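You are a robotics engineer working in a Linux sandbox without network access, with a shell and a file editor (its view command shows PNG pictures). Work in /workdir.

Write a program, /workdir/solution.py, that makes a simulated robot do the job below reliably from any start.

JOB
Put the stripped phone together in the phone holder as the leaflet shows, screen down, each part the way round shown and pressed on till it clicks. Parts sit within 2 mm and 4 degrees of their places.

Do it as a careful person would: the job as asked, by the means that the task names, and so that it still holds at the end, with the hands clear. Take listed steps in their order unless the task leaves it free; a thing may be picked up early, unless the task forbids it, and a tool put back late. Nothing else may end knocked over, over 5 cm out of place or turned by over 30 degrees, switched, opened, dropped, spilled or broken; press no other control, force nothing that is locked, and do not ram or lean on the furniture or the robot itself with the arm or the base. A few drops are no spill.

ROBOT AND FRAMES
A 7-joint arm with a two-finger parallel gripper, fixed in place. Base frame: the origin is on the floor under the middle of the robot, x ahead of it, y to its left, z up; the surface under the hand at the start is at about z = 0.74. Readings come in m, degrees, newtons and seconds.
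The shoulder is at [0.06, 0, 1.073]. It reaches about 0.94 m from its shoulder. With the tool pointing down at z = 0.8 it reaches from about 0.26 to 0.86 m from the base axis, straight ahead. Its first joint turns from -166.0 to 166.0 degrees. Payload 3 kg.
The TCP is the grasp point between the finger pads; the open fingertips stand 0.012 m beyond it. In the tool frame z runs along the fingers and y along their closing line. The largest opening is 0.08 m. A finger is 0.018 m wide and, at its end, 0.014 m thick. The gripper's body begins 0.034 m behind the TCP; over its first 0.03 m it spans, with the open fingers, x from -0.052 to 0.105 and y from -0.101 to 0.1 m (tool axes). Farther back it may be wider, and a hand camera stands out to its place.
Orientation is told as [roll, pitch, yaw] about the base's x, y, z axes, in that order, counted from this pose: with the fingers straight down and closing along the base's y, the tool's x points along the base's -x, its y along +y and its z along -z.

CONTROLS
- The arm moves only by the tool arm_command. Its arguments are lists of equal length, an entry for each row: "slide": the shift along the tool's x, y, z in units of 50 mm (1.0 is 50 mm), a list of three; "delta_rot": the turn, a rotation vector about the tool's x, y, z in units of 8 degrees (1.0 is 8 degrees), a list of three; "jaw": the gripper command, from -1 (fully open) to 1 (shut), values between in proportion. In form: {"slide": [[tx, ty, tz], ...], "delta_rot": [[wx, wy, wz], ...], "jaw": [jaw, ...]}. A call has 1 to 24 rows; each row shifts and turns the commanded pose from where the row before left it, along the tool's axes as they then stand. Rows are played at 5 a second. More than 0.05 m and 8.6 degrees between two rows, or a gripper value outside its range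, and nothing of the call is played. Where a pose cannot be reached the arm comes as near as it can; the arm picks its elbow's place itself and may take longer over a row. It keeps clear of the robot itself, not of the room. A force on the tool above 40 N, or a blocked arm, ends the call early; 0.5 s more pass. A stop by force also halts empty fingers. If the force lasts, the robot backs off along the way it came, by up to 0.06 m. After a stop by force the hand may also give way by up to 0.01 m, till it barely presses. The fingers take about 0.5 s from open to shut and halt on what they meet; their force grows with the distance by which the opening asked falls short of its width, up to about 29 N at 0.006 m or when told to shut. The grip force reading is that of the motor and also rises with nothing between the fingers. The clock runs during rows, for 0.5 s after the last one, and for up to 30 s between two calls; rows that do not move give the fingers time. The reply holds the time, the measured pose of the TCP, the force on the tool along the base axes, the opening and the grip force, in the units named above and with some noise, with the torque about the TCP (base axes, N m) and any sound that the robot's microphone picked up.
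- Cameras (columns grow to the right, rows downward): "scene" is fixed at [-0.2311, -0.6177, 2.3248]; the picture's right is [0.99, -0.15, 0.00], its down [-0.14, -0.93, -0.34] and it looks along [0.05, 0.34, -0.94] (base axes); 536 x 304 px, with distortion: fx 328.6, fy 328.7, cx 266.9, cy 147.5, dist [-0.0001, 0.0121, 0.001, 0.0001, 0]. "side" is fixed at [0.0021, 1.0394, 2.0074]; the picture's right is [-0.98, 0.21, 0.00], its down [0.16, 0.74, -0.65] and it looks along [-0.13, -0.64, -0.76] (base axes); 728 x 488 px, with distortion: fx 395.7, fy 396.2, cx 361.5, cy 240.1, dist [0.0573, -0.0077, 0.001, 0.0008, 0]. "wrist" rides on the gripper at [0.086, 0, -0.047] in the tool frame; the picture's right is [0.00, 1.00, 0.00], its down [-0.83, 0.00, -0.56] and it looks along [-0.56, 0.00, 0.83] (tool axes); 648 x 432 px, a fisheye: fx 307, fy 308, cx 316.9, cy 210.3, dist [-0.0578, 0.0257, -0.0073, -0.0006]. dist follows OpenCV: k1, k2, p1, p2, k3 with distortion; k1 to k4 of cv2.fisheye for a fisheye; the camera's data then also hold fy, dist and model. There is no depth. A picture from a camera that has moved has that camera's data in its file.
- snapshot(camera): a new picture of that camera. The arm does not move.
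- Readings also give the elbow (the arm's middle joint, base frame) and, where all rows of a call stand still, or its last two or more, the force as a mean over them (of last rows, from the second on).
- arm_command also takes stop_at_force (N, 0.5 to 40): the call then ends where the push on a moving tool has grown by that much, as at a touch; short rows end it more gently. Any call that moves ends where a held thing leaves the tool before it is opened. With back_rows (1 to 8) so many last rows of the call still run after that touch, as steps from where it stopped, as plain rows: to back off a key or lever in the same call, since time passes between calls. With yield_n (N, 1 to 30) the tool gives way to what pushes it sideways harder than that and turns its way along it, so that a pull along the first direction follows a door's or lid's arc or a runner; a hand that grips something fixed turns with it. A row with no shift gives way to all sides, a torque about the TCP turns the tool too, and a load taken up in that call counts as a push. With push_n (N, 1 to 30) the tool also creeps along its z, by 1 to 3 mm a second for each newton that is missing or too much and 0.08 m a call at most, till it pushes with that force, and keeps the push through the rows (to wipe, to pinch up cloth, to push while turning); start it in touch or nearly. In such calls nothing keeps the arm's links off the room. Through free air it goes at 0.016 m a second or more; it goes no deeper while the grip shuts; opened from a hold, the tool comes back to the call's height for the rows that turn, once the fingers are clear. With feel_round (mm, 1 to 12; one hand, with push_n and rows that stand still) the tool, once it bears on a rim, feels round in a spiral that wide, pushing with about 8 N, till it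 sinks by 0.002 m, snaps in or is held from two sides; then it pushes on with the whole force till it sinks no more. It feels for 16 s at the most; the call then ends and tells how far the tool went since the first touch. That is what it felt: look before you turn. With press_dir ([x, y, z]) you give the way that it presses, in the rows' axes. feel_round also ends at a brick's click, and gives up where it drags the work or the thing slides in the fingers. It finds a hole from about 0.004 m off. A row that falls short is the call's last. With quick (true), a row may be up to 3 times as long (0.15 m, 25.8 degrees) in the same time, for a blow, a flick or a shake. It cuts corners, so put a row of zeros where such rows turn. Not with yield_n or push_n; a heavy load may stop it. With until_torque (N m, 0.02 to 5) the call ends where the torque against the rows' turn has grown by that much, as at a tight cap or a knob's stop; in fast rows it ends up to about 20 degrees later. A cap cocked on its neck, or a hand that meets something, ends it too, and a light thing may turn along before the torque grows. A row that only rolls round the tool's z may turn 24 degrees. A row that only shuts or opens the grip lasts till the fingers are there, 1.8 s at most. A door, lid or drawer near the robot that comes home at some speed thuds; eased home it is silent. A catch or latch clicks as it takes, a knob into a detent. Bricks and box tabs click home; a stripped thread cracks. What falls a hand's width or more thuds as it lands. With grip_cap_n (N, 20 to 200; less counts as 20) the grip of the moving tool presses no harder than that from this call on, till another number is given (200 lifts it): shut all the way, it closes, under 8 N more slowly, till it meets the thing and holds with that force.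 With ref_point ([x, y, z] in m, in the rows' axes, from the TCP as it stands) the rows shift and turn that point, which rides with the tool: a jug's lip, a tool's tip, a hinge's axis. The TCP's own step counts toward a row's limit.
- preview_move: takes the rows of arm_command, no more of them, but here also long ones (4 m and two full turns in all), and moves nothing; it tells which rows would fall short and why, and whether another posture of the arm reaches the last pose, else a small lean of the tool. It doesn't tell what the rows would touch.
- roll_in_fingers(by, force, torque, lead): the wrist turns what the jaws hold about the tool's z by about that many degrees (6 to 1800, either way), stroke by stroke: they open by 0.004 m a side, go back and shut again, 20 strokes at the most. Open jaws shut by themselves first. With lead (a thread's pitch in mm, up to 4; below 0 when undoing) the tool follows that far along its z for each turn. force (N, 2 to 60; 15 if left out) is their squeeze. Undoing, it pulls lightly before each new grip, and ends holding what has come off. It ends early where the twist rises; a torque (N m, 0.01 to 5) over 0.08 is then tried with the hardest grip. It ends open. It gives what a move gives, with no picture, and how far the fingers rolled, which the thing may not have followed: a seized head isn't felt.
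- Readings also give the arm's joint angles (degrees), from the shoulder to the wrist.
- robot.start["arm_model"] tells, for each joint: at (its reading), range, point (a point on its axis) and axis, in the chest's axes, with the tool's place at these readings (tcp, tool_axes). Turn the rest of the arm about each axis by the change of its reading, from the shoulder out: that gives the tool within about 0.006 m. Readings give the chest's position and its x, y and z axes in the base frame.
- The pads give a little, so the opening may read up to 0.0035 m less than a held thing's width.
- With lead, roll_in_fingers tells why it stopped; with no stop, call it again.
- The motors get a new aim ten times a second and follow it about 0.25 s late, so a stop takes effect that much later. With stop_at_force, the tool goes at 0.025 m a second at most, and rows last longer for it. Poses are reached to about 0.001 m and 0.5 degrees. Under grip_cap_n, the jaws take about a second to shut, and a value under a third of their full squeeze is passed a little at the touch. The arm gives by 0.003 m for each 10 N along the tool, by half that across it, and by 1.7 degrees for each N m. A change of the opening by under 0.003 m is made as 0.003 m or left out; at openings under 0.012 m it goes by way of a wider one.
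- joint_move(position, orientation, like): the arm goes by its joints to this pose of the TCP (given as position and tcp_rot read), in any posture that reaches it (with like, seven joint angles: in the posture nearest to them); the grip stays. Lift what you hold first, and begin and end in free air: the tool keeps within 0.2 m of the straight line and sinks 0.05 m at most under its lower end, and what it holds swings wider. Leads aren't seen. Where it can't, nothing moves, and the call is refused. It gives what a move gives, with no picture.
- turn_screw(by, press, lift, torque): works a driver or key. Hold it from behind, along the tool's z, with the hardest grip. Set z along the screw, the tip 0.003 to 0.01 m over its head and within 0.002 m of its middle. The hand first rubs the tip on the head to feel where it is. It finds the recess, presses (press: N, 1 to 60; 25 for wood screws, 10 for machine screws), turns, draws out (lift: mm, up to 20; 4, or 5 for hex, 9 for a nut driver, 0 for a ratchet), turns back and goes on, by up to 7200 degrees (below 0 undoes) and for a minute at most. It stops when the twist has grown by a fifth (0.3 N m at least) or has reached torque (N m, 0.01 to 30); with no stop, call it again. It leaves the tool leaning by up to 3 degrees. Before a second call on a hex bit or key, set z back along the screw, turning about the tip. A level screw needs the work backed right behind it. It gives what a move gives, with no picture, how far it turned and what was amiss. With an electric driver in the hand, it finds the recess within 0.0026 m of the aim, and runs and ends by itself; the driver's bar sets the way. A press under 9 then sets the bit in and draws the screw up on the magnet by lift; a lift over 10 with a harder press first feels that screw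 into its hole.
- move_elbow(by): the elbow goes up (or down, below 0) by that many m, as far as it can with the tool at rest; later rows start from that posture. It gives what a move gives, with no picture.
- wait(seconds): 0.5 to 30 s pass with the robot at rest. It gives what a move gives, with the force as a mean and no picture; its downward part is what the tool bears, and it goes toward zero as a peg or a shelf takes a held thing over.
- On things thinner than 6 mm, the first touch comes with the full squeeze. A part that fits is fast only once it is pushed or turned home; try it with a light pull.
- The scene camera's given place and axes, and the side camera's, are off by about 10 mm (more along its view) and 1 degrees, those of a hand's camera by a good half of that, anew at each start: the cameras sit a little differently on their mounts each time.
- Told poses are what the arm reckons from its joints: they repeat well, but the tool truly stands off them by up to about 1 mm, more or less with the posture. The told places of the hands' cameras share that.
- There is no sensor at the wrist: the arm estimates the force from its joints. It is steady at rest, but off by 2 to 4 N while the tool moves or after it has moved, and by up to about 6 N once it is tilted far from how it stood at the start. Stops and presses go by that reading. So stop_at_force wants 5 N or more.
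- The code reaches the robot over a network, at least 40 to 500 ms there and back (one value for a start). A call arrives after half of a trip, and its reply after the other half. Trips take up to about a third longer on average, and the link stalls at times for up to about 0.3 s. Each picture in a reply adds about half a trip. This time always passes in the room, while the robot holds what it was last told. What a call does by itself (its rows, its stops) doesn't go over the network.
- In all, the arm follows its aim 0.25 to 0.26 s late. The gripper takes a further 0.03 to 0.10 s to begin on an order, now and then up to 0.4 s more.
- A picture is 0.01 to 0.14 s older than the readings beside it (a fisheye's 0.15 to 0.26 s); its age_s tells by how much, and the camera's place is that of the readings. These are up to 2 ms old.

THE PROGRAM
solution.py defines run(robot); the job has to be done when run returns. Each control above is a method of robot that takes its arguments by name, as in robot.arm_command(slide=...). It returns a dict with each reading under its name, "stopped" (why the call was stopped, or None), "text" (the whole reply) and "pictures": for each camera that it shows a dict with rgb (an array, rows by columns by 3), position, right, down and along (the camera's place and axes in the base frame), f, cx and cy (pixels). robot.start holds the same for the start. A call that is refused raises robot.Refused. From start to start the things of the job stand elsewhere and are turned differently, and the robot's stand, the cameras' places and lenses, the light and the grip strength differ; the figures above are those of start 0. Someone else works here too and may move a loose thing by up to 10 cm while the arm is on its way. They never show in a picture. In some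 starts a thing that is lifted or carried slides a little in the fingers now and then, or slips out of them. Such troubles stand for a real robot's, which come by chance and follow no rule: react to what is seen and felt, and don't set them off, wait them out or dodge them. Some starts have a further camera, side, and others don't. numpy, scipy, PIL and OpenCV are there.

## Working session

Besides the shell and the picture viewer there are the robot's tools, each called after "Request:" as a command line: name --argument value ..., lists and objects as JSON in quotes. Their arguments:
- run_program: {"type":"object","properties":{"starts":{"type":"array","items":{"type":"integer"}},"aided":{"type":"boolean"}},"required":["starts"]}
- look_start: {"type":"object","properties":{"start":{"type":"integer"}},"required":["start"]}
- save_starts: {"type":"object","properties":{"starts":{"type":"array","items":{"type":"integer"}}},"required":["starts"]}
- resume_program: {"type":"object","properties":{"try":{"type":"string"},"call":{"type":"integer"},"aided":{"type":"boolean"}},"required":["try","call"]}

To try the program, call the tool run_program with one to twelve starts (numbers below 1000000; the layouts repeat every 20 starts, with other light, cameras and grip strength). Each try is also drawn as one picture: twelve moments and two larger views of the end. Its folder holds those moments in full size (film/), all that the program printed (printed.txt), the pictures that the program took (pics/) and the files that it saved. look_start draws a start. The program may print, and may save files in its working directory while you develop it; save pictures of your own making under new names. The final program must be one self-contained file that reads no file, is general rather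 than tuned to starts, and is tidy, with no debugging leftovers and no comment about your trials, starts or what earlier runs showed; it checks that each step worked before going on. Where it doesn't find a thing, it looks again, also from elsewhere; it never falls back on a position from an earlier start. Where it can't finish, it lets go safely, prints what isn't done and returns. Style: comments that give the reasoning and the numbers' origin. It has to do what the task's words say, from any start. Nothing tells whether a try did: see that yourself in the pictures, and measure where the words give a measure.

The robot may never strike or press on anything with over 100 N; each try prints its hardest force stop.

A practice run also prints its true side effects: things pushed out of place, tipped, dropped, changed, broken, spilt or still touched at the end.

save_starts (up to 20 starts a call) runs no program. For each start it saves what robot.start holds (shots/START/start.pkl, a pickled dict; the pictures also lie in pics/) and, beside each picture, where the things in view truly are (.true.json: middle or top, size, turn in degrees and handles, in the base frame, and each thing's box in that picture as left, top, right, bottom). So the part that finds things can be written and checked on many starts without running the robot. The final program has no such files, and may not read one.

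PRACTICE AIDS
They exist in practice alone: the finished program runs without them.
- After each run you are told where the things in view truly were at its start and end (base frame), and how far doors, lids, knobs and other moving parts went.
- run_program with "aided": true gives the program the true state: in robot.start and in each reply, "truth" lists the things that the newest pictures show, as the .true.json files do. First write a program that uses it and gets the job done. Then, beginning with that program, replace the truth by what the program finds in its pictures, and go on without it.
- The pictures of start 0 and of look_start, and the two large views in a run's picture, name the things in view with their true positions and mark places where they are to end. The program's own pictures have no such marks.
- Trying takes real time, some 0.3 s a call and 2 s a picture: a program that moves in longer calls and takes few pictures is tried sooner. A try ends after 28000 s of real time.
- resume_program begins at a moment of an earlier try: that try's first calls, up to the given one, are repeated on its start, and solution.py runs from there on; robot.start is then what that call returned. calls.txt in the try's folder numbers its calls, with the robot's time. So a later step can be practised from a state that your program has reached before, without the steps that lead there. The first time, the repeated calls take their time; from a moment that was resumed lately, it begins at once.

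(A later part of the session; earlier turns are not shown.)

View /tmp/inner.png

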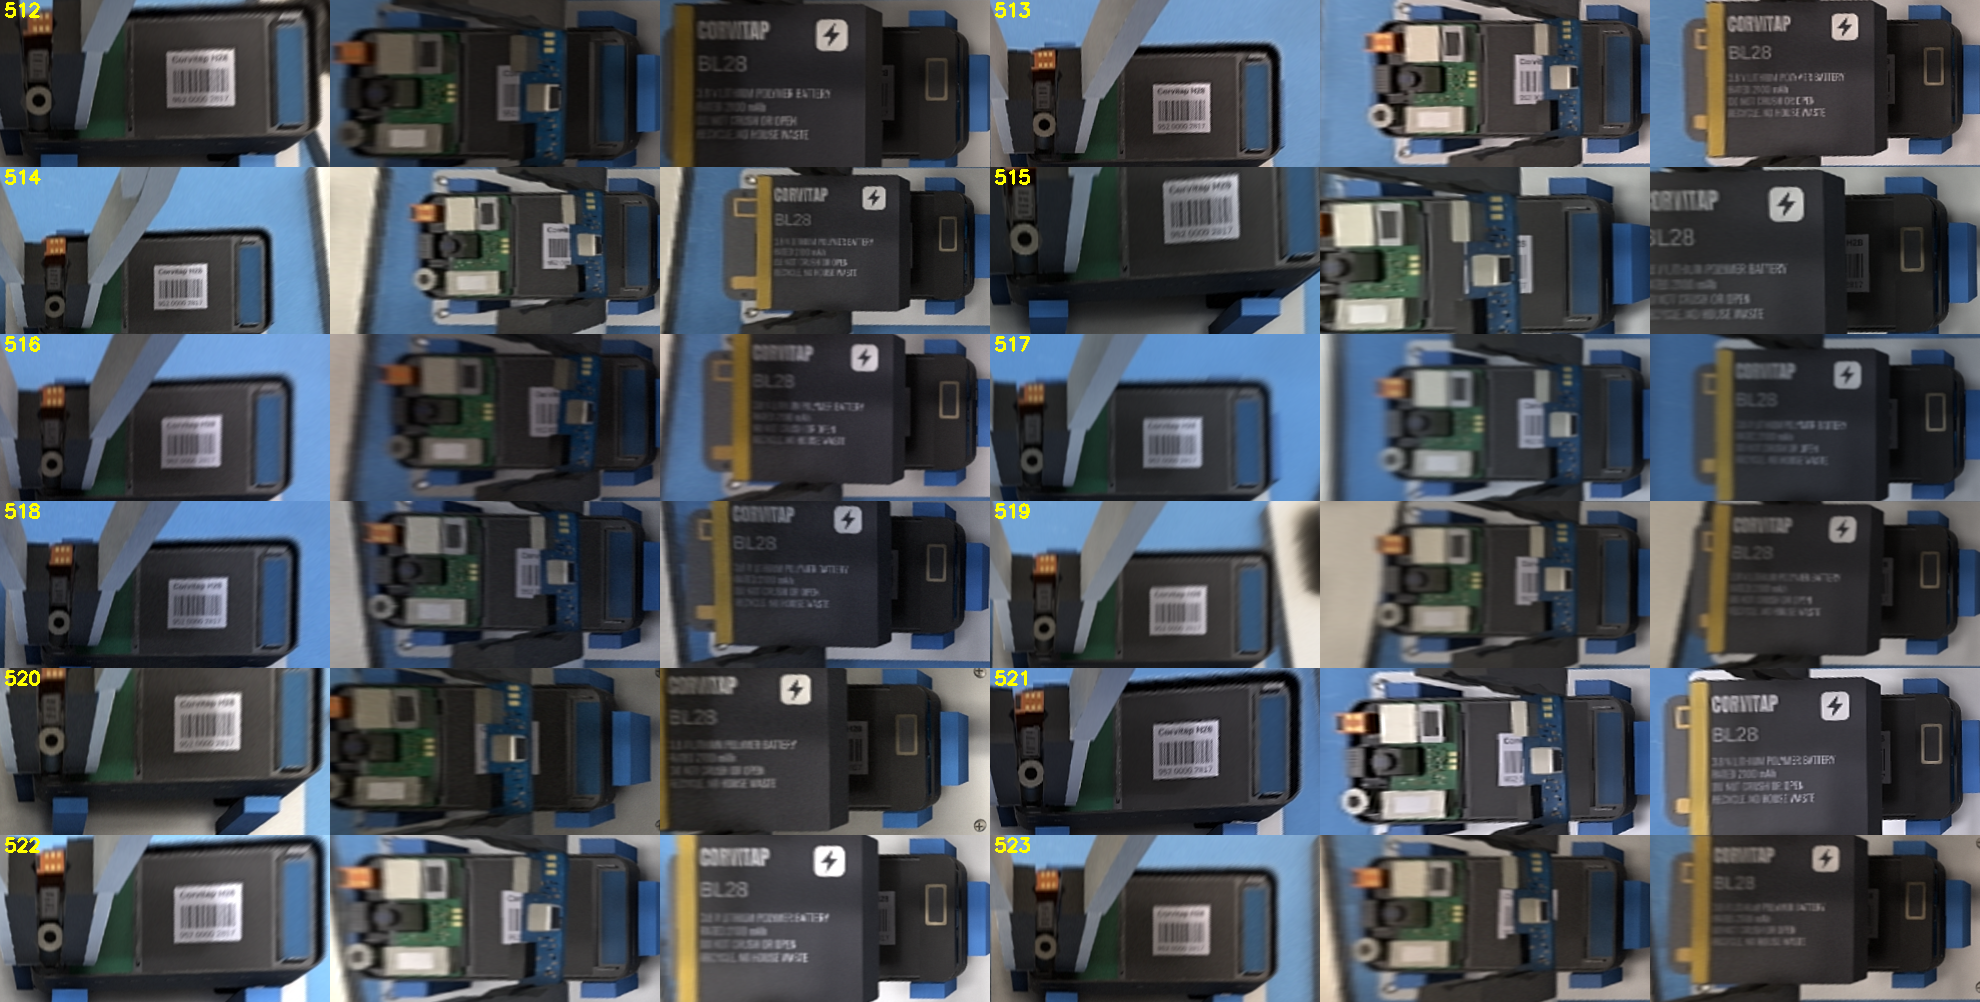

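Request:
run_program --starts '[524,525,526,527,528,529,530,531,533,537,540,549]' --aided false

```text
start 524: the program ran to its end; ended at 832 s after 511 calls; force stops 0; side effects: none; picture: runs/053_start524/film.png
truly, at the start (base frame, m): phone frame middle [0.58, 0.124, 0.754], turned -54.0 degrees; coin motor middle [0.227, 0.443, 0.753], turned -33.0 degrees; grilled earpiece middle [0.262, 0.42, 0.753], turned -33.0 degrees; headphone module middle [0.297, 0.397, 0.753], turned -33.0 degrees; phone main board middle [0.287, 0.502, 0.753], turned -33.0 degrees; square camera middle [0.332, 0.374, 0.754], turned -33.0 degrees; narrow charging board middle [0.358, 0.456, 0.753], turned -33.0 degrees; inner cover middle [0.341, 0.577, 0.753], turned -33.0 degrees; long loudspeaker middle [0.408, 0.533, 0.754], turned -33.0 degrees; flat battery middle [0.654, 0.178, 0.754], turned -54.0 degrees; phone back shell middle [0.729, 0.232, 0.755], turned -54.0 degrees; small parts rest middle [0.33, 0.486, 0.748], turned -33.0 degrees; small plug middle [0.225, 0.628, 0.744], turned -45.0 degrees; charging lead middle [0.119, 0.593, 0.742]; blue phone middle [0.294, 0.761, 0.769], turned -45.0 degrees; large plug middle [0.155, 0.699, 0.744], turned -45.0 degrees
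truly, at the end (base frame, m): phone frame middle [0.505, 0.384, 0.76], turned -45.0 degrees; phone main board middle [0.483, 0.405, 0.762], turned -45.0 degrees; square camera middle [0.479, 0.409, 0.765], turned -46.0 degrees; narrow charging board middle [0.542, 0.347, 0.763], turned -45.0 degrees; inner cover middle [0.478, 0.411, 0.765], turned -45.0 degrees; long loudspeaker middle [0.542, 0.346, 0.764], turned -45.0 degrees; flat battery middle [0.516, 0.373, 0.763], turned -45.0 degrees; phone back shell middle [0.505, 0.384, 0.764], turned -45.0 degrees; small parts rest middle [0.33, 0.486, 0.748], turned -33.0 degrees; large parts rest middle [0.654, 0.178, 0.749], turned -54.0 degrees; phone leaflet middle [0.695, 0.639, 0.873], turned -36.0 degrees; small plug middle [0.225, 0.628, 0.744], turned -45.0 degrees; worn thumb stick middle [0.844, 0.144, 0.753], turned -45.0 degrees; blue phone middle [0.294, 0.761, 0.769], turned -45.0 degrees
The phone is put together.

start 525: the program ran to its end; ended at 798 s after 507 calls; force stops 0; side effects: none; picture: runs/053_start525/film.png
truly, at the start (base frame, m): phone frame middle [0.542, 0.262, 0.754], turned -68.0 degrees; coin motor middle [0.234, 0.641, 0.753], turned -57.0 degrees; grilled earpiece middle [0.257, 0.606, 0.753], turned -57.0 degrees; headphone module middle [0.28, 0.571, 0.753], turned -57.0 degrees; phone main board middle [0.313, 0.671, 0.753], turned -57.0 degrees; square camera middle [0.302, 0.535, 0.754], turned -57.0 degrees; narrow charging board middle [0.359, 0.599, 0.753], turned -57.0 degrees; inner cover middle [0.392, 0.717, 0.753], turned -57.0 degrees; long loudspeaker middle [0.436, 0.649, 0.754], turned -57.0 degrees; flat battery middle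 [0.627, 0.297, 0.754], turned -68.0 degrees; phone back shell middle [0.712, 0.331, 0.755], turned -68.0 degrees
truly, at the end (base frame, m): phone frame middle [0.469, 0.49, 0.76], turned -45.0 degrees; phone main board middle [0.448, 0.512, 0.762], turned -44.0 degrees; square camera middle [0.443, 0.516, 0.765], turned -46.0 degrees; narrow charging board middle [0.506, 0.453, 0.763], turned -45.0 degrees; inner cover middle [0.442, 0.517, 0.765], turned -45.0 degrees; long loudspeaker middle [0.506, 0.453, 0.764], turned -44.0 degrees; flat battery middle [0.48, 0.479, 0.763], turned -45.0 degrees; phone back shell middle [0.469, 0.49, 0.764], turned -45.0 degrees; small parts rest middle [0.345, 0.638, 0.748], turned -57.0 degrees; large parts rest middle [0.627, 0.297, 0.749], turned -68.0 degrees; phone leaflet middle [0.699, 0.706, 0.873], turned -55.0 degrees; small plug middle [0.189, 0.734, 0.744], turned -45.0 degrees; worn thumb stick middle [0.808, 0.25, 0.753], turned -45.0 degrees; blue phone middle [0.259, 0.867, 0.769], turned -45.0 degrees
The phone is put together.

start 526: the program ran to its end; ended at 817 s after 498 calls; force stops 0; side effects: none; picture: runs/053_start526/film.png
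truly, at the start (base frame, m): phone frame middle [0.458, 0.148, 0.754], turned -45.0 degrees; grilled earpiece middle [0.186, 0.467, 0.753], turned -52.0 degrees; headphone module middle [0.212, 0.434, 0.753], turned -52.0 degrees; phone main board middle [0.236, 0.536, 0.753], turned -52.0 degrees; square camera middle [0.238, 0.401, 0.754], turned -52.0 degrees; narrow charging board middle [0.288, 0.47, 0.753], turned -52.0 degrees; inner cover middle [0.311, 0.59, 0.753], turned -52.0 degrees; long loudspeaker middle [0.361, 0.526, 0.754], turned -52.0 degrees; flat battery middle [0.523, 0.213, 0.754], turned -45.0 degrees; phone back shell middle [0.588, 0.278, 0.755], turned -45.0 degrees; large parts rest middle [0.523, 0.213, 0.749], turned -45.0 degrees; small parts rest middle [0.271, 0.507, 0.748], turned -52.0 degrees; phone leaflet middle [0.577, 0.648, 0.873], turned -38.0 degrees
truly, at the end (base frame, m): phone frame middle [0.434, 0.384, 0.76], turned -45.0 degrees; phone main board middle [0.412, 0.405, 0.762], turned -45.0 degrees; square camera middle [0.408, 0.41, 0.765], turned -46.0 degrees; narrow charging board middle [0.471, 0.347, 0.763], turned -44.0 degrees; inner cover middle [0.407, 0.411, 0.765], turned -45.0 degrees; long loudspeaker middle [0.471, 0.347, 0.764], turned -45.0 degrees; flat battery middle [0.445, 0.373, 0.763], turned -45.0 degrees; phone back shell middle [0.434, 0.384, 0.764], turned -45.0 degrees; large parts rest middle [0.523, 0.213, 0.749], turned -45.0 degrees; small parts rest middle [0.271, 0.507, 0.748], turned -52.0 degrees; phone leaflet middle [0.577, 0.648, 0.873], turned -38.0 degrees; small plug middle [0.154, 0.628, 0.744], turned -45.0 degrees; worn thumb stick middle [0.773, 0.144, 0.753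], turned -45.0 degrees; blue phone middle [0.223, 0.761, 0.769], turned -45.0 degrees
The phone is put together.

start 527: the program ran to its end; ended at 966 s after 549 calls; force stops 0; side effects: none; picture: runs/053_start527/film.png
truly, at the start (base frame, m): phone frame middle [0.572, 0.126, 0.754], turned -47.0 degrees; coin motor middle [0.197, 0.508, 0.753], turned -51.0 degrees; grilled earpiece middle [0.224, 0.476, 0.753], turned -51.0 degrees; headphone module middle [0.25, 0.443, 0.753], turned -51.0 degrees; phone main board middle [0.272, 0.546, 0.753], turned -51.0 degrees; square camera middle [0.277, 0.411, 0.754], turned -51.0 degrees; narrow charging board middle [0.326, 0.481, 0.753], turned -51.0 degrees; inner cover middle [0.346, 0.601, 0.753], turned -51.0 degrees; long loudspeaker middle [0.397, 0.539, 0.754], turned -51.0 degrees; flat battery middle [0.639, 0.189, 0.754], turned -47.0 degrees; phone back shell middle [0.706, 0.252, 0.755], turned -47.0 degrees; small parts rest middle [0.308, 0.518, 0.748], turned -51.0 degrees; large parts rest middle [0.639, 0.189, 0.749], turned -47.0 degrees; phone leaflet middle [0.696, 0.571, 0.873], turned -36.0 degrees; small plug middle [0.189, 0.592, 0.744], turned -45.0 degrees
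truly, at the end (base frame, m): phone frame middle [0.469, 0.349, 0.76], turned -45.0 degrees; phone main board middle [0.448, 0.37, 0.762], turned -45.0 degrees; square camera middle [0.443, 0.375, 0.764], turned -46.0 degrees; narrow charging board middle [0.506, 0.312, 0.763], turned -45.0 degrees; inner cover middle [0.442, 0.376, 0.765], turned -45.0 degrees; long loudspeaker middle [0.506, 0.312, 0.764], turned -45.0 degrees; flat battery middle [0.48, 0.338, 0.763], turned -45.0 degrees; phone back shell middle [0.469, 0.349, 0.764], turned -45.0 degrees; large parts rest middle [0.639, 0.189, 0.749], turned -47.0 degrees; small parts rest middle [0.308, 0.518, 0.748], turned -51.0 degrees; phone leaflet middle [0.696, 0.571, 0.873], turned -36.0 degrees; small plug middle [0.189, 0.592, 0.744], turned -45.0 degrees; worn thumb stick middle [0.808, 0.109, 0.753], turned -45.0 degrees; blue phone middle [0.259, 0.726, 0.769], turned -45.0 degrees
coin motor: it has to be taken anew
The phone is put together.

start 528: the program ran to its end; ended at 857 s after 538 calls; force stops 0; side effects: none; picture: runs/053_start528/film.png
truly, at the start (base frame, m): phone frame middle [0.542, 0.022, 0.754], turned -56.0 degrees; coin motor middle [0.204, 0.425, 0.753], turned -42.0 degrees; grilled earpiece middle [0.235, 0.397, 0.753], turned -42.0 degrees; headphone module middle [0.266, 0.369, 0.753], turned -42.0 degrees; phone main board middle [0.272, 0.474, 0.753], turned -42.0 degrees; square camera middle [0.297, 0.341, 0.754], turned -42.0 degrees; narrow charging board middle [0.335, 0.417, 0.753], turned -42.0 degrees; inner cover middle [0.338, 0.539, 0.753], turned -42.0 degrees; long loudspeaker middle [0.397, 0.485, 0.754], turned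 -42.0 degrees; flat battery middle [0.618, 0.073, 0.754], turned -56.0 degrees; phone back shell middle [0.695, 0.125, 0.755], turned -56.0 degrees; small parts rest middle [0.312, 0.451, 0.748], turned -42.0 degrees; phone leaflet middle [0.671, 0.455, 0.873], turned -49.0 degrees; small plug middle [0.189, 0.522, 0.744], turned -45.0 degrees; large parts rest middle [0.618, 0.073, 0.749], turned -56.0 degrees
truly, at the end (base frame, m): phone frame middle [0.469, 0.278, 0.76], turned -45.0 degrees; phone main board middle [0.448, 0.299, 0.762], turned -45.0 degrees; square camera middle [0.444, 0.304, 0.765], turned -46.0 degrees; narrow charging board middle [0.506, 0.241, 0.763], turned -44.0 degrees; inner cover middle [0.443, 0.305, 0.765], turned -45.0 degrees; long loudspeaker middle [0.507, 0.241, 0.764], turned -45.0 degrees; flat battery middle [0.48, 0.267, 0.763], turned -45.0 degrees; phone back shell middle [0.469, 0.278, 0.764], turned -45.0 degrees; phone leaflet middle [0.671, 0.455, 0.873], turned -49.0 degrees; small parts rest middle [0.312, 0.451, 0.748], turned -42.0 degrees; large parts rest middle [0.618, 0.073, 0.749], turned -56.0 degrees; small plug middle [0.189, 0.522, 0.744], turned -45.0 degrees; worn thumb stick middle [0.808, 0.038, 0.753], turned -45.0 degrees; blue phone middle [0.259, 0.655, 0.769], turned -45.0 degrees
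camera: it has to be taken anew
The phone is put together.

start 529: the program ran to its end; ended at 830 s after 512 calls; force stops 0; side effects: none; picture: runs/053_start529/film.png
truly, at the start (base frame, m): phone frame middle [0.624, 0.264, 0.754], turned -53.0 degrees; coin motor middle [0.281, 0.588, 0.753], turned -61.0 degrees; grilled earpiece middle [0.301, 0.552, 0.753], turned -61.0 degrees; headphone module middle [0.321, 0.515, 0.753], turned -61.0 degrees; phone main board middle [0.361, 0.612, 0.753], turned -61.0 degrees; square camera middle [0.341, 0.478, 0.754], turned -61.0 degrees; narrow charging board middle [0.402, 0.538, 0.753], turned -61.0 degrees; inner cover middle [0.444, 0.652, 0.753], turned -61.0 degrees; long loudspeaker middle [0.483, 0.582, 0.754], turned -61.0 degrees; flat battery middle [0.698, 0.319, 0.754], turned -53.0 degrees; phone back shell middle [0.771, 0.374, 0.755], turned -53.0 degrees; charging lead middle [0.19, 0.664, 0.742]; small plug middle [0.295, 0.699, 0.744], turned -45.0 degrees; large plug middle [0.225, 0.77, 0.744], turned -45.0 degrees; small parts rest middle [0.392, 0.578, 0.748], turned -61.0 degrees; charging lead middle [0.077, 0.777, 0.742]
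truly, at the end (base frame, m): phone frame middle [0.575, 0.455, 0.76], turned -45.0 degrees; phone main board middle [0.554, 0.476, 0.762], turned -45.0 degrees; square camera middle [0.549, 0.481, 0.765], turned -46.0 degrees; narrow charging board middle [0.612, 0.418, 0.763], turned -45.0 degrees; inner cover middle [0.548, 0.482, 0.765], turned -45.0 degrees; long loudspeaker middle [0.612, 0.418, 0.764], turned -45.0 degrees; flat battery middle [0.586, 0.444, 0.763], turned -45.0 degrees; phone back shell middle [0.575, 0.455, 0.764], turned -45.0 degrees; large parts rest middle [0.698, 0.319, 0.749], turned -53.0 degrees; small parts rest middle [0.392, 0.578, 0.748], turned -61.0 degrees; phone leaflet middle [0.756, 0.715, 0.873], turned -36.0 degrees; small plug middle [0.295, 0.699, 0.744], turned -45.0 degrees; worn thumb stick middle [0.914, 0.215, 0.753], turned -45.0 degrees; blue phone middle [0.365, 0.832, 0.769], turned -45.0 degrees
The phone is put together.

start 530: the program ran to its end; ended at 841 s after 493 calls; force stops 0; side effects: none; picture: runs/053_start530/film.png
truly, at the start (base frame, m): phone frame middle [0.644, 0.143, 0.754], turned -32.0 degrees; headphone module middle [0.343, 0.468, 0.753], turned -60.0 degrees; phone main board middle [0.381, 0.567, 0.753], turned -60.0 degrees; square camera middle [0.364, 0.432, 0.754], turned -60.0 degrees; narrow charging board middle [0.424, 0.493, 0.753], turned -60.0 degrees; inner cover middle [0.463, 0.608, 0.753], turned -60.0 degrees; long loudspeaker middle [0.503, 0.539, 0.754], turned -60.0 degrees; flat battery middle [0.692, 0.221, 0.754], turned -32.0 degrees; phone back shell middle [0.741, 0.299, 0.755], turned -32.0 degrees; large parts rest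 middle [0.692, 0.221, 0.749], turned -32.0 degrees
truly, at the end (base frame, m): phone frame middle [0.575, 0.384, 0.76], turned -45.0 degrees; phone main board middle [0.554, 0.405, 0.762], turned -44.0 degrees; square camera middle [0.55, 0.41, 0.765], turned -44.0 degrees; narrow charging board middle [0.612, 0.347, 0.763], turned -45.0 degrees; inner cover middle [0.549, 0.411, 0.765], turned -45.0 degrees; long loudspeaker middle [0.613, 0.347, 0.764], turned -45.0 degrees; flat battery middle [0.586, 0.373, 0.763], turned -45.0 degrees; phone back shell middle [0.575, 0.384, 0.764], turned -45.0 degrees; large parts rest middle [0.692, 0.221, 0.749], turned -32.0 degrees; small parts rest middle [0.412, 0.533, 0.748], turned -60.0 degrees; phone leaflet middle [0.85, 0.524, 0.873], turned -58.0 degrees; small plug middle [0.295, 0.628, 0.744], turned -45.0 degrees; worn thumb stick middle [0.914, 0.144, 0.753], turned -45.0 degrees; blue phone middle [0.365, 0.761, 0.769], turned -45.0 degrees
The phone is put together.

start 531: the program ran to its end; ended at 838 s after 494 calls; force stops 0; side effects: none; picture: runs/053_start531/film.png
truly, at the start (base frame, m): phone frame middle [0.456, 0.183, 0.754], turned -44.0 degrees; coin motor middle [0.122, 0.486, 0.753], turned -32.0 degrees; grilled earpiece middle [0.157, 0.463, 0.753], turned -32.0 degrees; headphone module middle [0.193, 0.441, 0.753], turned -32.0 degrees; phone main board middle [0.18, 0.546, 0.753], turned -32.0 degrees; square camera middle [0.229, 0.419, 0.754], turned -32.0 degrees; narrow charging board middle [0.253, 0.501, 0.753], turned -32.0 degrees; inner cover middle [0.233, 0.621, 0.753], turned -32.0 degrees; long loudspeaker middle [0.301, 0.579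, 0.754], turned -32.0 degrees; flat battery middle [0.52, 0.249, 0.754], turned -44.0 degrees; phone back shell middle [0.584, 0.316, 0.755], turned -44.0 degrees; small parts rest middle [0.224, 0.53, 0.748], turned -32.0 degrees; small plug middle [0.083, 0.628, 0.744], turned -45.0 degrees; phone leaflet middle [0.601, 0.545, 0.873], turned -44.0 degrees; large parts rest middle [0.52, 0.249, 0.749], turned -44.0 degrees; charging lead middle [-0.022, 0.593, 0.742]
truly, at the end (base frame, m): phone frame middle [0.363, 0.385, 0.76], turned -45.0 degrees; phone main board middle [0.341, 0.406, 0.762], turned -44.0 degrees; square camera middle [0.337, 0.41, 0.765], turned -45.0 degrees; narrow charging board middle [0.4, 0.347, 0.763], turned -45.0 degrees; inner cover middle [0.336, 0.411, 0.765], turned -45.0 degrees; long loudspeaker middle [0.4, 0.347, 0.764], turned -45.0 degrees; flat battery middle [0.374, 0.374, 0.763], turned -45.0 degrees; phone back shell middle [0.363, 0.385, 0.764], turned -45.0 degrees; small parts rest middle [0.224, 0.53, 0.748], turned -32.0 degrees; large parts rest middle [0.52, 0.249, 0.749], turned -44.0 degrees; phone leaflet middle [0.601, 0.545, 0.873], turned -44.0 degrees; small plug middle [0.083, 0.628, 0.744], turned -45.0 degrees; worn thumb stick middle [0.702, 0.144, 0.753], turned -45.0 degrees; blue phone middle [0.152, 0.761, 0.769], turned -45.0 degrees
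The phone is put together.

start 533: the program ran to its end; ended at 1258 s after 636 calls; force stops 0; side effects: none; picture: runs/053_start533/film.png
truly, at the start (base frame, m): phone frame middle [0.493, 0.348, 0.754], turned -68.0 degrees; coin motor middle [0.181, 0.706, 0.753], turned -48.0 degrees; grilled earpiece middle [0.209, 0.675, 0.753], turned -48.0 degrees; headphone module middle [0.237, 0.644, 0.753], turned -48.0 degrees; phone main board middle [0.254, 0.748, 0.753], turned -48.0 degrees; square camera middle [0.266, 0.613, 0.754], turned -48.0 degrees; narrow charging board middle [0.311, 0.685, 0.753], turned -48.0 degrees; inner cover middle [0.326, 0.806, 0.753], turned -48.0 degrees; long loudspeaker middle [0.38, 0.747, 0.754], turned -48.0 degrees; flat battery middle [0.579, 0.383, 0.754], turned -68.0 degrees; phone back shell middle [0.664, 0.417, 0.755], turned -68.0 degrees
truly, at the end (base frame, m): phone frame middle [0.469, 0.561, 0.76], turned -45.0 degrees; phone main board middle [0.448, 0.582, 0.762], turned -45.0 degrees; square camera middle [0.443, 0.586, 0.765], turned -46.0 degrees; narrow charging board middle [0.506, 0.524, 0.763], turned -45.0 degrees; inner cover middle [0.442, 0.588, 0.765], turned -45.0 degrees; long loudspeaker middle [0.507, 0.523, 0.764], turned -45.0 degrees; flat battery middle [0.48, 0.55, 0.763], turned -45.0 degrees; phone back shell middle [0.469, 0.561, 0.764], turned -45.0 degrees; large parts rest middle [0.579, 0.383, 0.749], turned -68.0 degrees; small parts rest middle [0.292, 0.721, 0.748], turned -48.0 degrees; phone leaflet middle [0.716, 0.743, 0.873], turned -41.0 degrees; small plug middle [0.189, 0.805, 0.744], turned -45.0 degrees; worn thumb stick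 middle [0.808, 0.32, 0.753], turned -45.0 degrees; blue phone middle [0.259, 0.938, 0.769], turned -45.0 degrees
main board: the arm stopped: stopped in row 4: the held thing left the tool; the commanded pose is now the measured one
inner cover: it has to be taken anew
loudspeaker: it has to be taken anew
The phone is put together.

start 537: the program ran to its end; ended at 988 s after 608 calls; force stops 0; side effects: none; picture: runs/053_start537/film.png
truly, at the start (base frame, m): phone frame middle [0.488, 0.357, 0.754], turned -71.0 degrees; coin motor middle [0.193, 0.703, 0.753], turned -46.0 degrees; grilled earpiece middle [0.223, 0.673, 0.753], turned -46.0 degrees; headphone module middle [0.252, 0.643, 0.753], turned -46.0 degrees; phone main board middle [0.265, 0.747, 0.753], turned -46.0 degrees; square camera middle [0.281, 0.613, 0.754], turned -46.0 degrees; narrow charging board middle [0.324, 0.687, 0.753], turned -46.0 degrees; inner cover middle [0.334, 0.808, 0.753], turned -46.0 degrees; long loudspeaker middle [0.39, 0.751, 0.754], turned -46.0 degrees; flat battery middle [0.575, 0.387, 0.754], turned -71.0 degrees; phone back shell middle [0.662, 0.417, 0.755], turned -71.0 degrees; large parts rest middle [0.575, 0.387, 0.749], turned -71.0 degrees
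truly, at the end (base frame, m): phone frame middle [0.469, 0.561, 0.76], turned -45.0 degrees; phone main board middle [0.448, 0.582, 0.762], turned -46.0 degrees; square camera middle [0.443, 0.586, 0.764], turned -46.0 degrees; narrow charging board middle [0.506, 0.524, 0.763], turned -46.0 degrees; inner cover middle [0.442, 0.588, 0.765], turned -45.0 degrees; long loudspeaker middle [0.507, 0.523, 0.764], turned -45.0 degrees; flat battery middle [0.48, 0.55, 0.763], turned -45.0 degrees; phone back shell middle [0.469, 0.561, 0.764], turned -45.0 degrees; large parts rest middle [0.575, 0.387, 0.749], turned -71.0 degrees; small parts rest middle [0.303, 0.722, 0.748], turned -46.0 degrees; phone leaflet middle [0.662, 0.764, 0.873], turned -50.0 degrees; small plug middle [0.189, 0.805, 0.744], turned -45.0 degrees; worn thumb stick middle [0.808, 0.32, 0.753], turned -45.0 degrees; blue phone middle [0.259, 0.938, 0.769], turned -45.0 degrees
inner cover: it has to be taken anew
loudspeaker: it has to be taken anew
The phone is put together.

start 540: the program ran to its end; ended at 859 s after 528 calls; force stops 0; side effects: none; picture: runs/053_start540/film.png
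truly, at the start (base frame, m): phone frame middle [0.456, -0.368, 0.754], turned -65.0 degrees; coin motor middle [0.449, 0.208, 0.753], turned -88.0 degrees; grilled earpiece middle [0.451, 0.166, 0.753], turned -88.0 degrees; headphone module middle [0.452, 0.124, 0.753], turned -88.0 degrees; phone main board middle [0.532, 0.193, 0.753], turned -88.0 degrees; square camera middle [0.454, 0.082, 0.754], turned -88.0 degrees; narrow charging board middle [0.535, 0.108, 0.753], turned -88.0 degrees; inner cover middle [0.624, 0.191, 0.753], turned -88.0 degrees; long loudspeaker middle [0.627, 0.111, 0.754], turned -88.0 degrees; flat battery middle [0.539, -0.329, 0.754], turned -65.0 degrees; phone back shell middle [0.622, -0.29, 0.755], turned -65.0 degrees; small parts rest middle [0.543, 0.148, 0.748], turned -88.0 degrees; small plug middle [0.553, 0.285, 0.744], turned -90.0 degrees; charging lead middle [0.454, 0.335, 0.742]; large plug middle [0.554, 0.385, 0.744], turned -90.0 degrees; blue phone middle [0.696, 0.33, 0.769], turned -90.0 degrees
truly, at the end (base frame, m): phone frame middle [0.578, -0.085, 0.76], turned -90.0 degrees; phone main board middle [0.578, -0.055, 0.762], turned -90.0 degrees; square camera middle [0.578, -0.049, 0.765], turned -90.0 degrees; narrow charging board middle [0.578, -0.138, 0.763], turned -90.0 degrees; inner cover middle [0.578, -0.047, 0.765], turned -90.0 degrees; long loudspeaker middle [0.578, -0.138, 0.764], turned -90.0 degrees; flat battery middle [0.578, -0.1, 0.763], turned -90.0 degrees; phone back shell middle [0.578, -0.085, 0.764], turned -90.0 degrees; phone leaflet middle [0.849, -0.094, 0.873], turned -93.0 degrees; small parts rest middle [0.543, 0.148, 0.748], turned -88.0 degrees; large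 parts rest middle [0.539, -0.329, 0.749], turned -65.0 degrees; small plug middle [0.553, 0.285, 0.744], turned -90.0 degrees; worn thumb stick middle [0.648, -0.495, 0.753], turned -90.0 degrees; blue phone middle [0.696, 0.33, 0.769], turned -90.0 degrees
frame: the arm stopped: stopped in row 2: the held thing left the tool; the commanded pose is now the measured one
The phone is put together.

start 549: the program ran to its end; ended at 874 s after 509 calls; force stops 0; side effects: none; picture: runs/053_start549/film.png
truly, at the start (base frame, m): phone frame middle [0.624, 0.264, 0.754], turned -53.0 degrees; coin motor middle [0.281, 0.588, 0.753], turned -61.0 degrees; grilled earpiece middle [0.301, 0.551, 0.753], turned -61.0 degrees; headphone module middle [0.321, 0.515, 0.753], turned -61.0 degrees; phone main board middle [0.361, 0.612, 0.753], turned -61.0 degrees; square camera middle [0.342, 0.478, 0.754], turned -61.0 degrees; narrow charging board middle [0.402, 0.538, 0.753], turned -61.0 degrees; inner cover middle [0.444, 0.652, 0.753], turned -61.0 degrees; long loudspeaker middle [0.483, 0.582, 0.754], turned -61.0 degrees; flat battery middle [0.698, 0.319, 0.754], turned -53.0 degrees; phone back shell middle [0.772, 0.374, 0.755], turned -53.0 degrees; charging lead middle [0.19, 0.664, 0.742]; small parts rest middle [0.392, 0.577, 0.748], turned -61.0 degrees; small plug middle [0.295, 0.698, 0.744], turned -45.0 degrees; large plug middle [0.226, 0.77, 0.744], turned -45.0 degrees; charging lead middle [0.077, 0.777, 0.742]
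truly, at the end (base frame, m): phone frame middle [0.575, 0.455, 0.76], turned -45.0 degrees; phone main board middle [0.554, 0.476, 0.762], turned -44.0 degrees; square camera middle [0.549, 0.48, 0.764], turned -45.0 degrees; narrow charging board middle [0.612, 0.418, 0.763], turned -45.0 degrees; inner cover middle [0.548, 0.482, 0.765], turned -45.0 degrees; long loudspeaker middle [0.612, 0.418, 0.764], turned -45.0 degrees; flat battery middle [0.586, 0.444, 0.763], turned -45.0 degrees; phone back shell middle [0.575, 0.455, 0.764], turned -45.0 degrees; large parts rest middle [0.698, 0.319, 0.749], turned -53.0 degrees; small parts rest middle [0.392, 0.577, 0.748], turned -61.0 degrees; phone leaflet middle [0.756, 0.714, 0.873], turned -36.0 degrees; small plug middle [0.295, 0.698, 0.744], turned -45.0 degrees; worn thumb stick middle [0.914, 0.214, 0.753], turned -45.0 degrees; blue phone middle [0.365, 0.832, 0.769], turned -45.0 degrees
The phone is put together.
```

```bash
cd /workdir && python dev/inner.py 053 524:505,384,-45 525:469,490,-45 526:434,384,-45 527:469,349,-45 528:469,278,-45 529:575,455,-45 530:575,384,-45 531:363,385,-45 533:469,561,-45 537:469,561,-45 540:578,-85,-90 549:575,455,-45 >/dev/null; cmp solution.py runs/053_start533/solution.py && cmp solution.py runs/052_start512/solution.py && echo same file; grep -n -E "^import|^from|imread|imwrite|np\.load|np\.save|open\(" solution.py
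```

```text
same file
9:from collections import namedtuple
10:from contextlib import suppress
12:import cv2
13:import numpy as np
14:from scipy.ndimage import gaussian_filter1d
15:from scipy.optimize import least_squares
16:from scipy.spatial.transform import Rotation
```

View /tmp/inner.png

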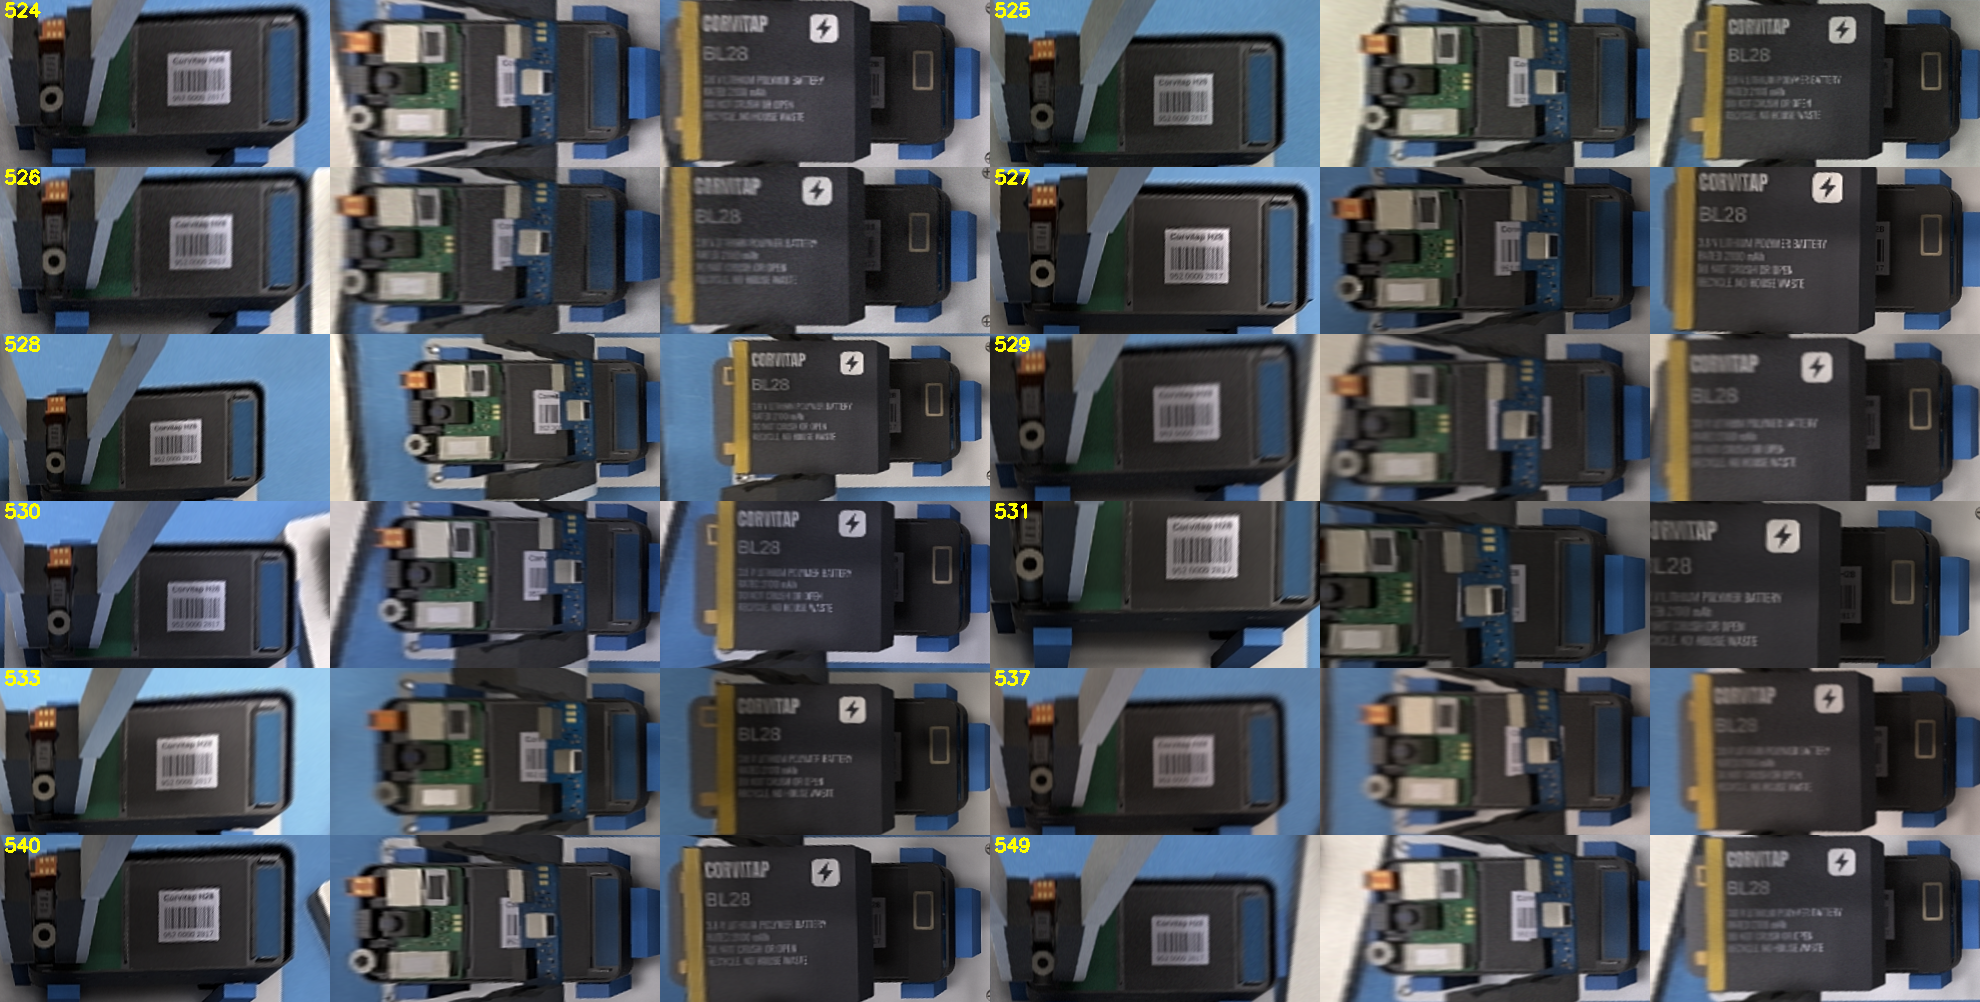

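View /workdir/runs/053_start533/film.png

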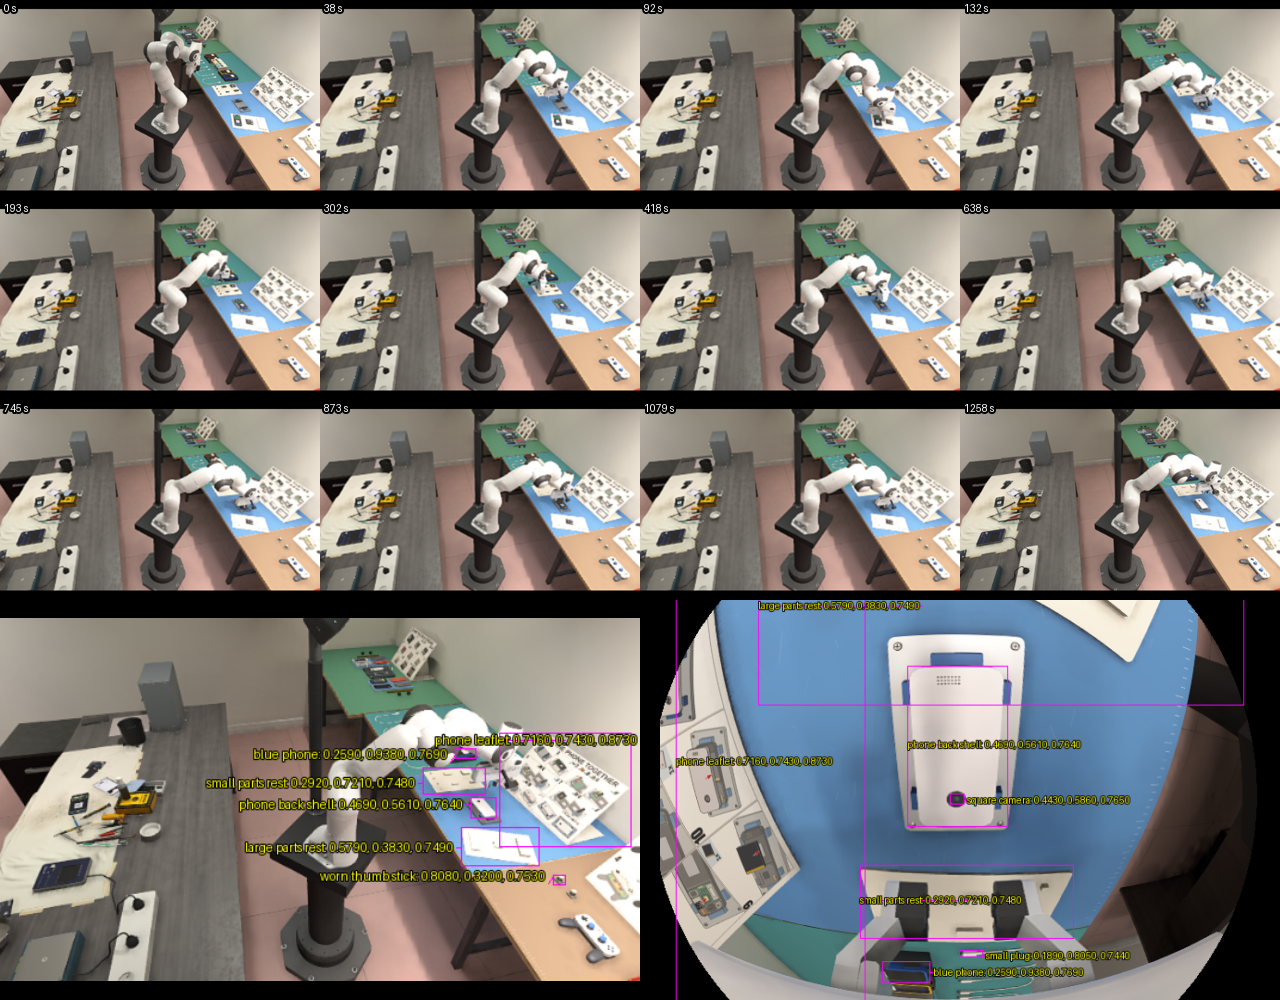

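```bash
cd /workdir && grep -n -o -E "#.*|\"\"\".*" solution.py | grep -i -E "start|trial|tried|run|earlier|practice|test|debug|showed" 
```

```text
77:# in calibrated close-ups. A thing's origin is the middle of its foot; its x runs from the
418:"""Fits a thing's pose to the edges in the views, starting at where.
```

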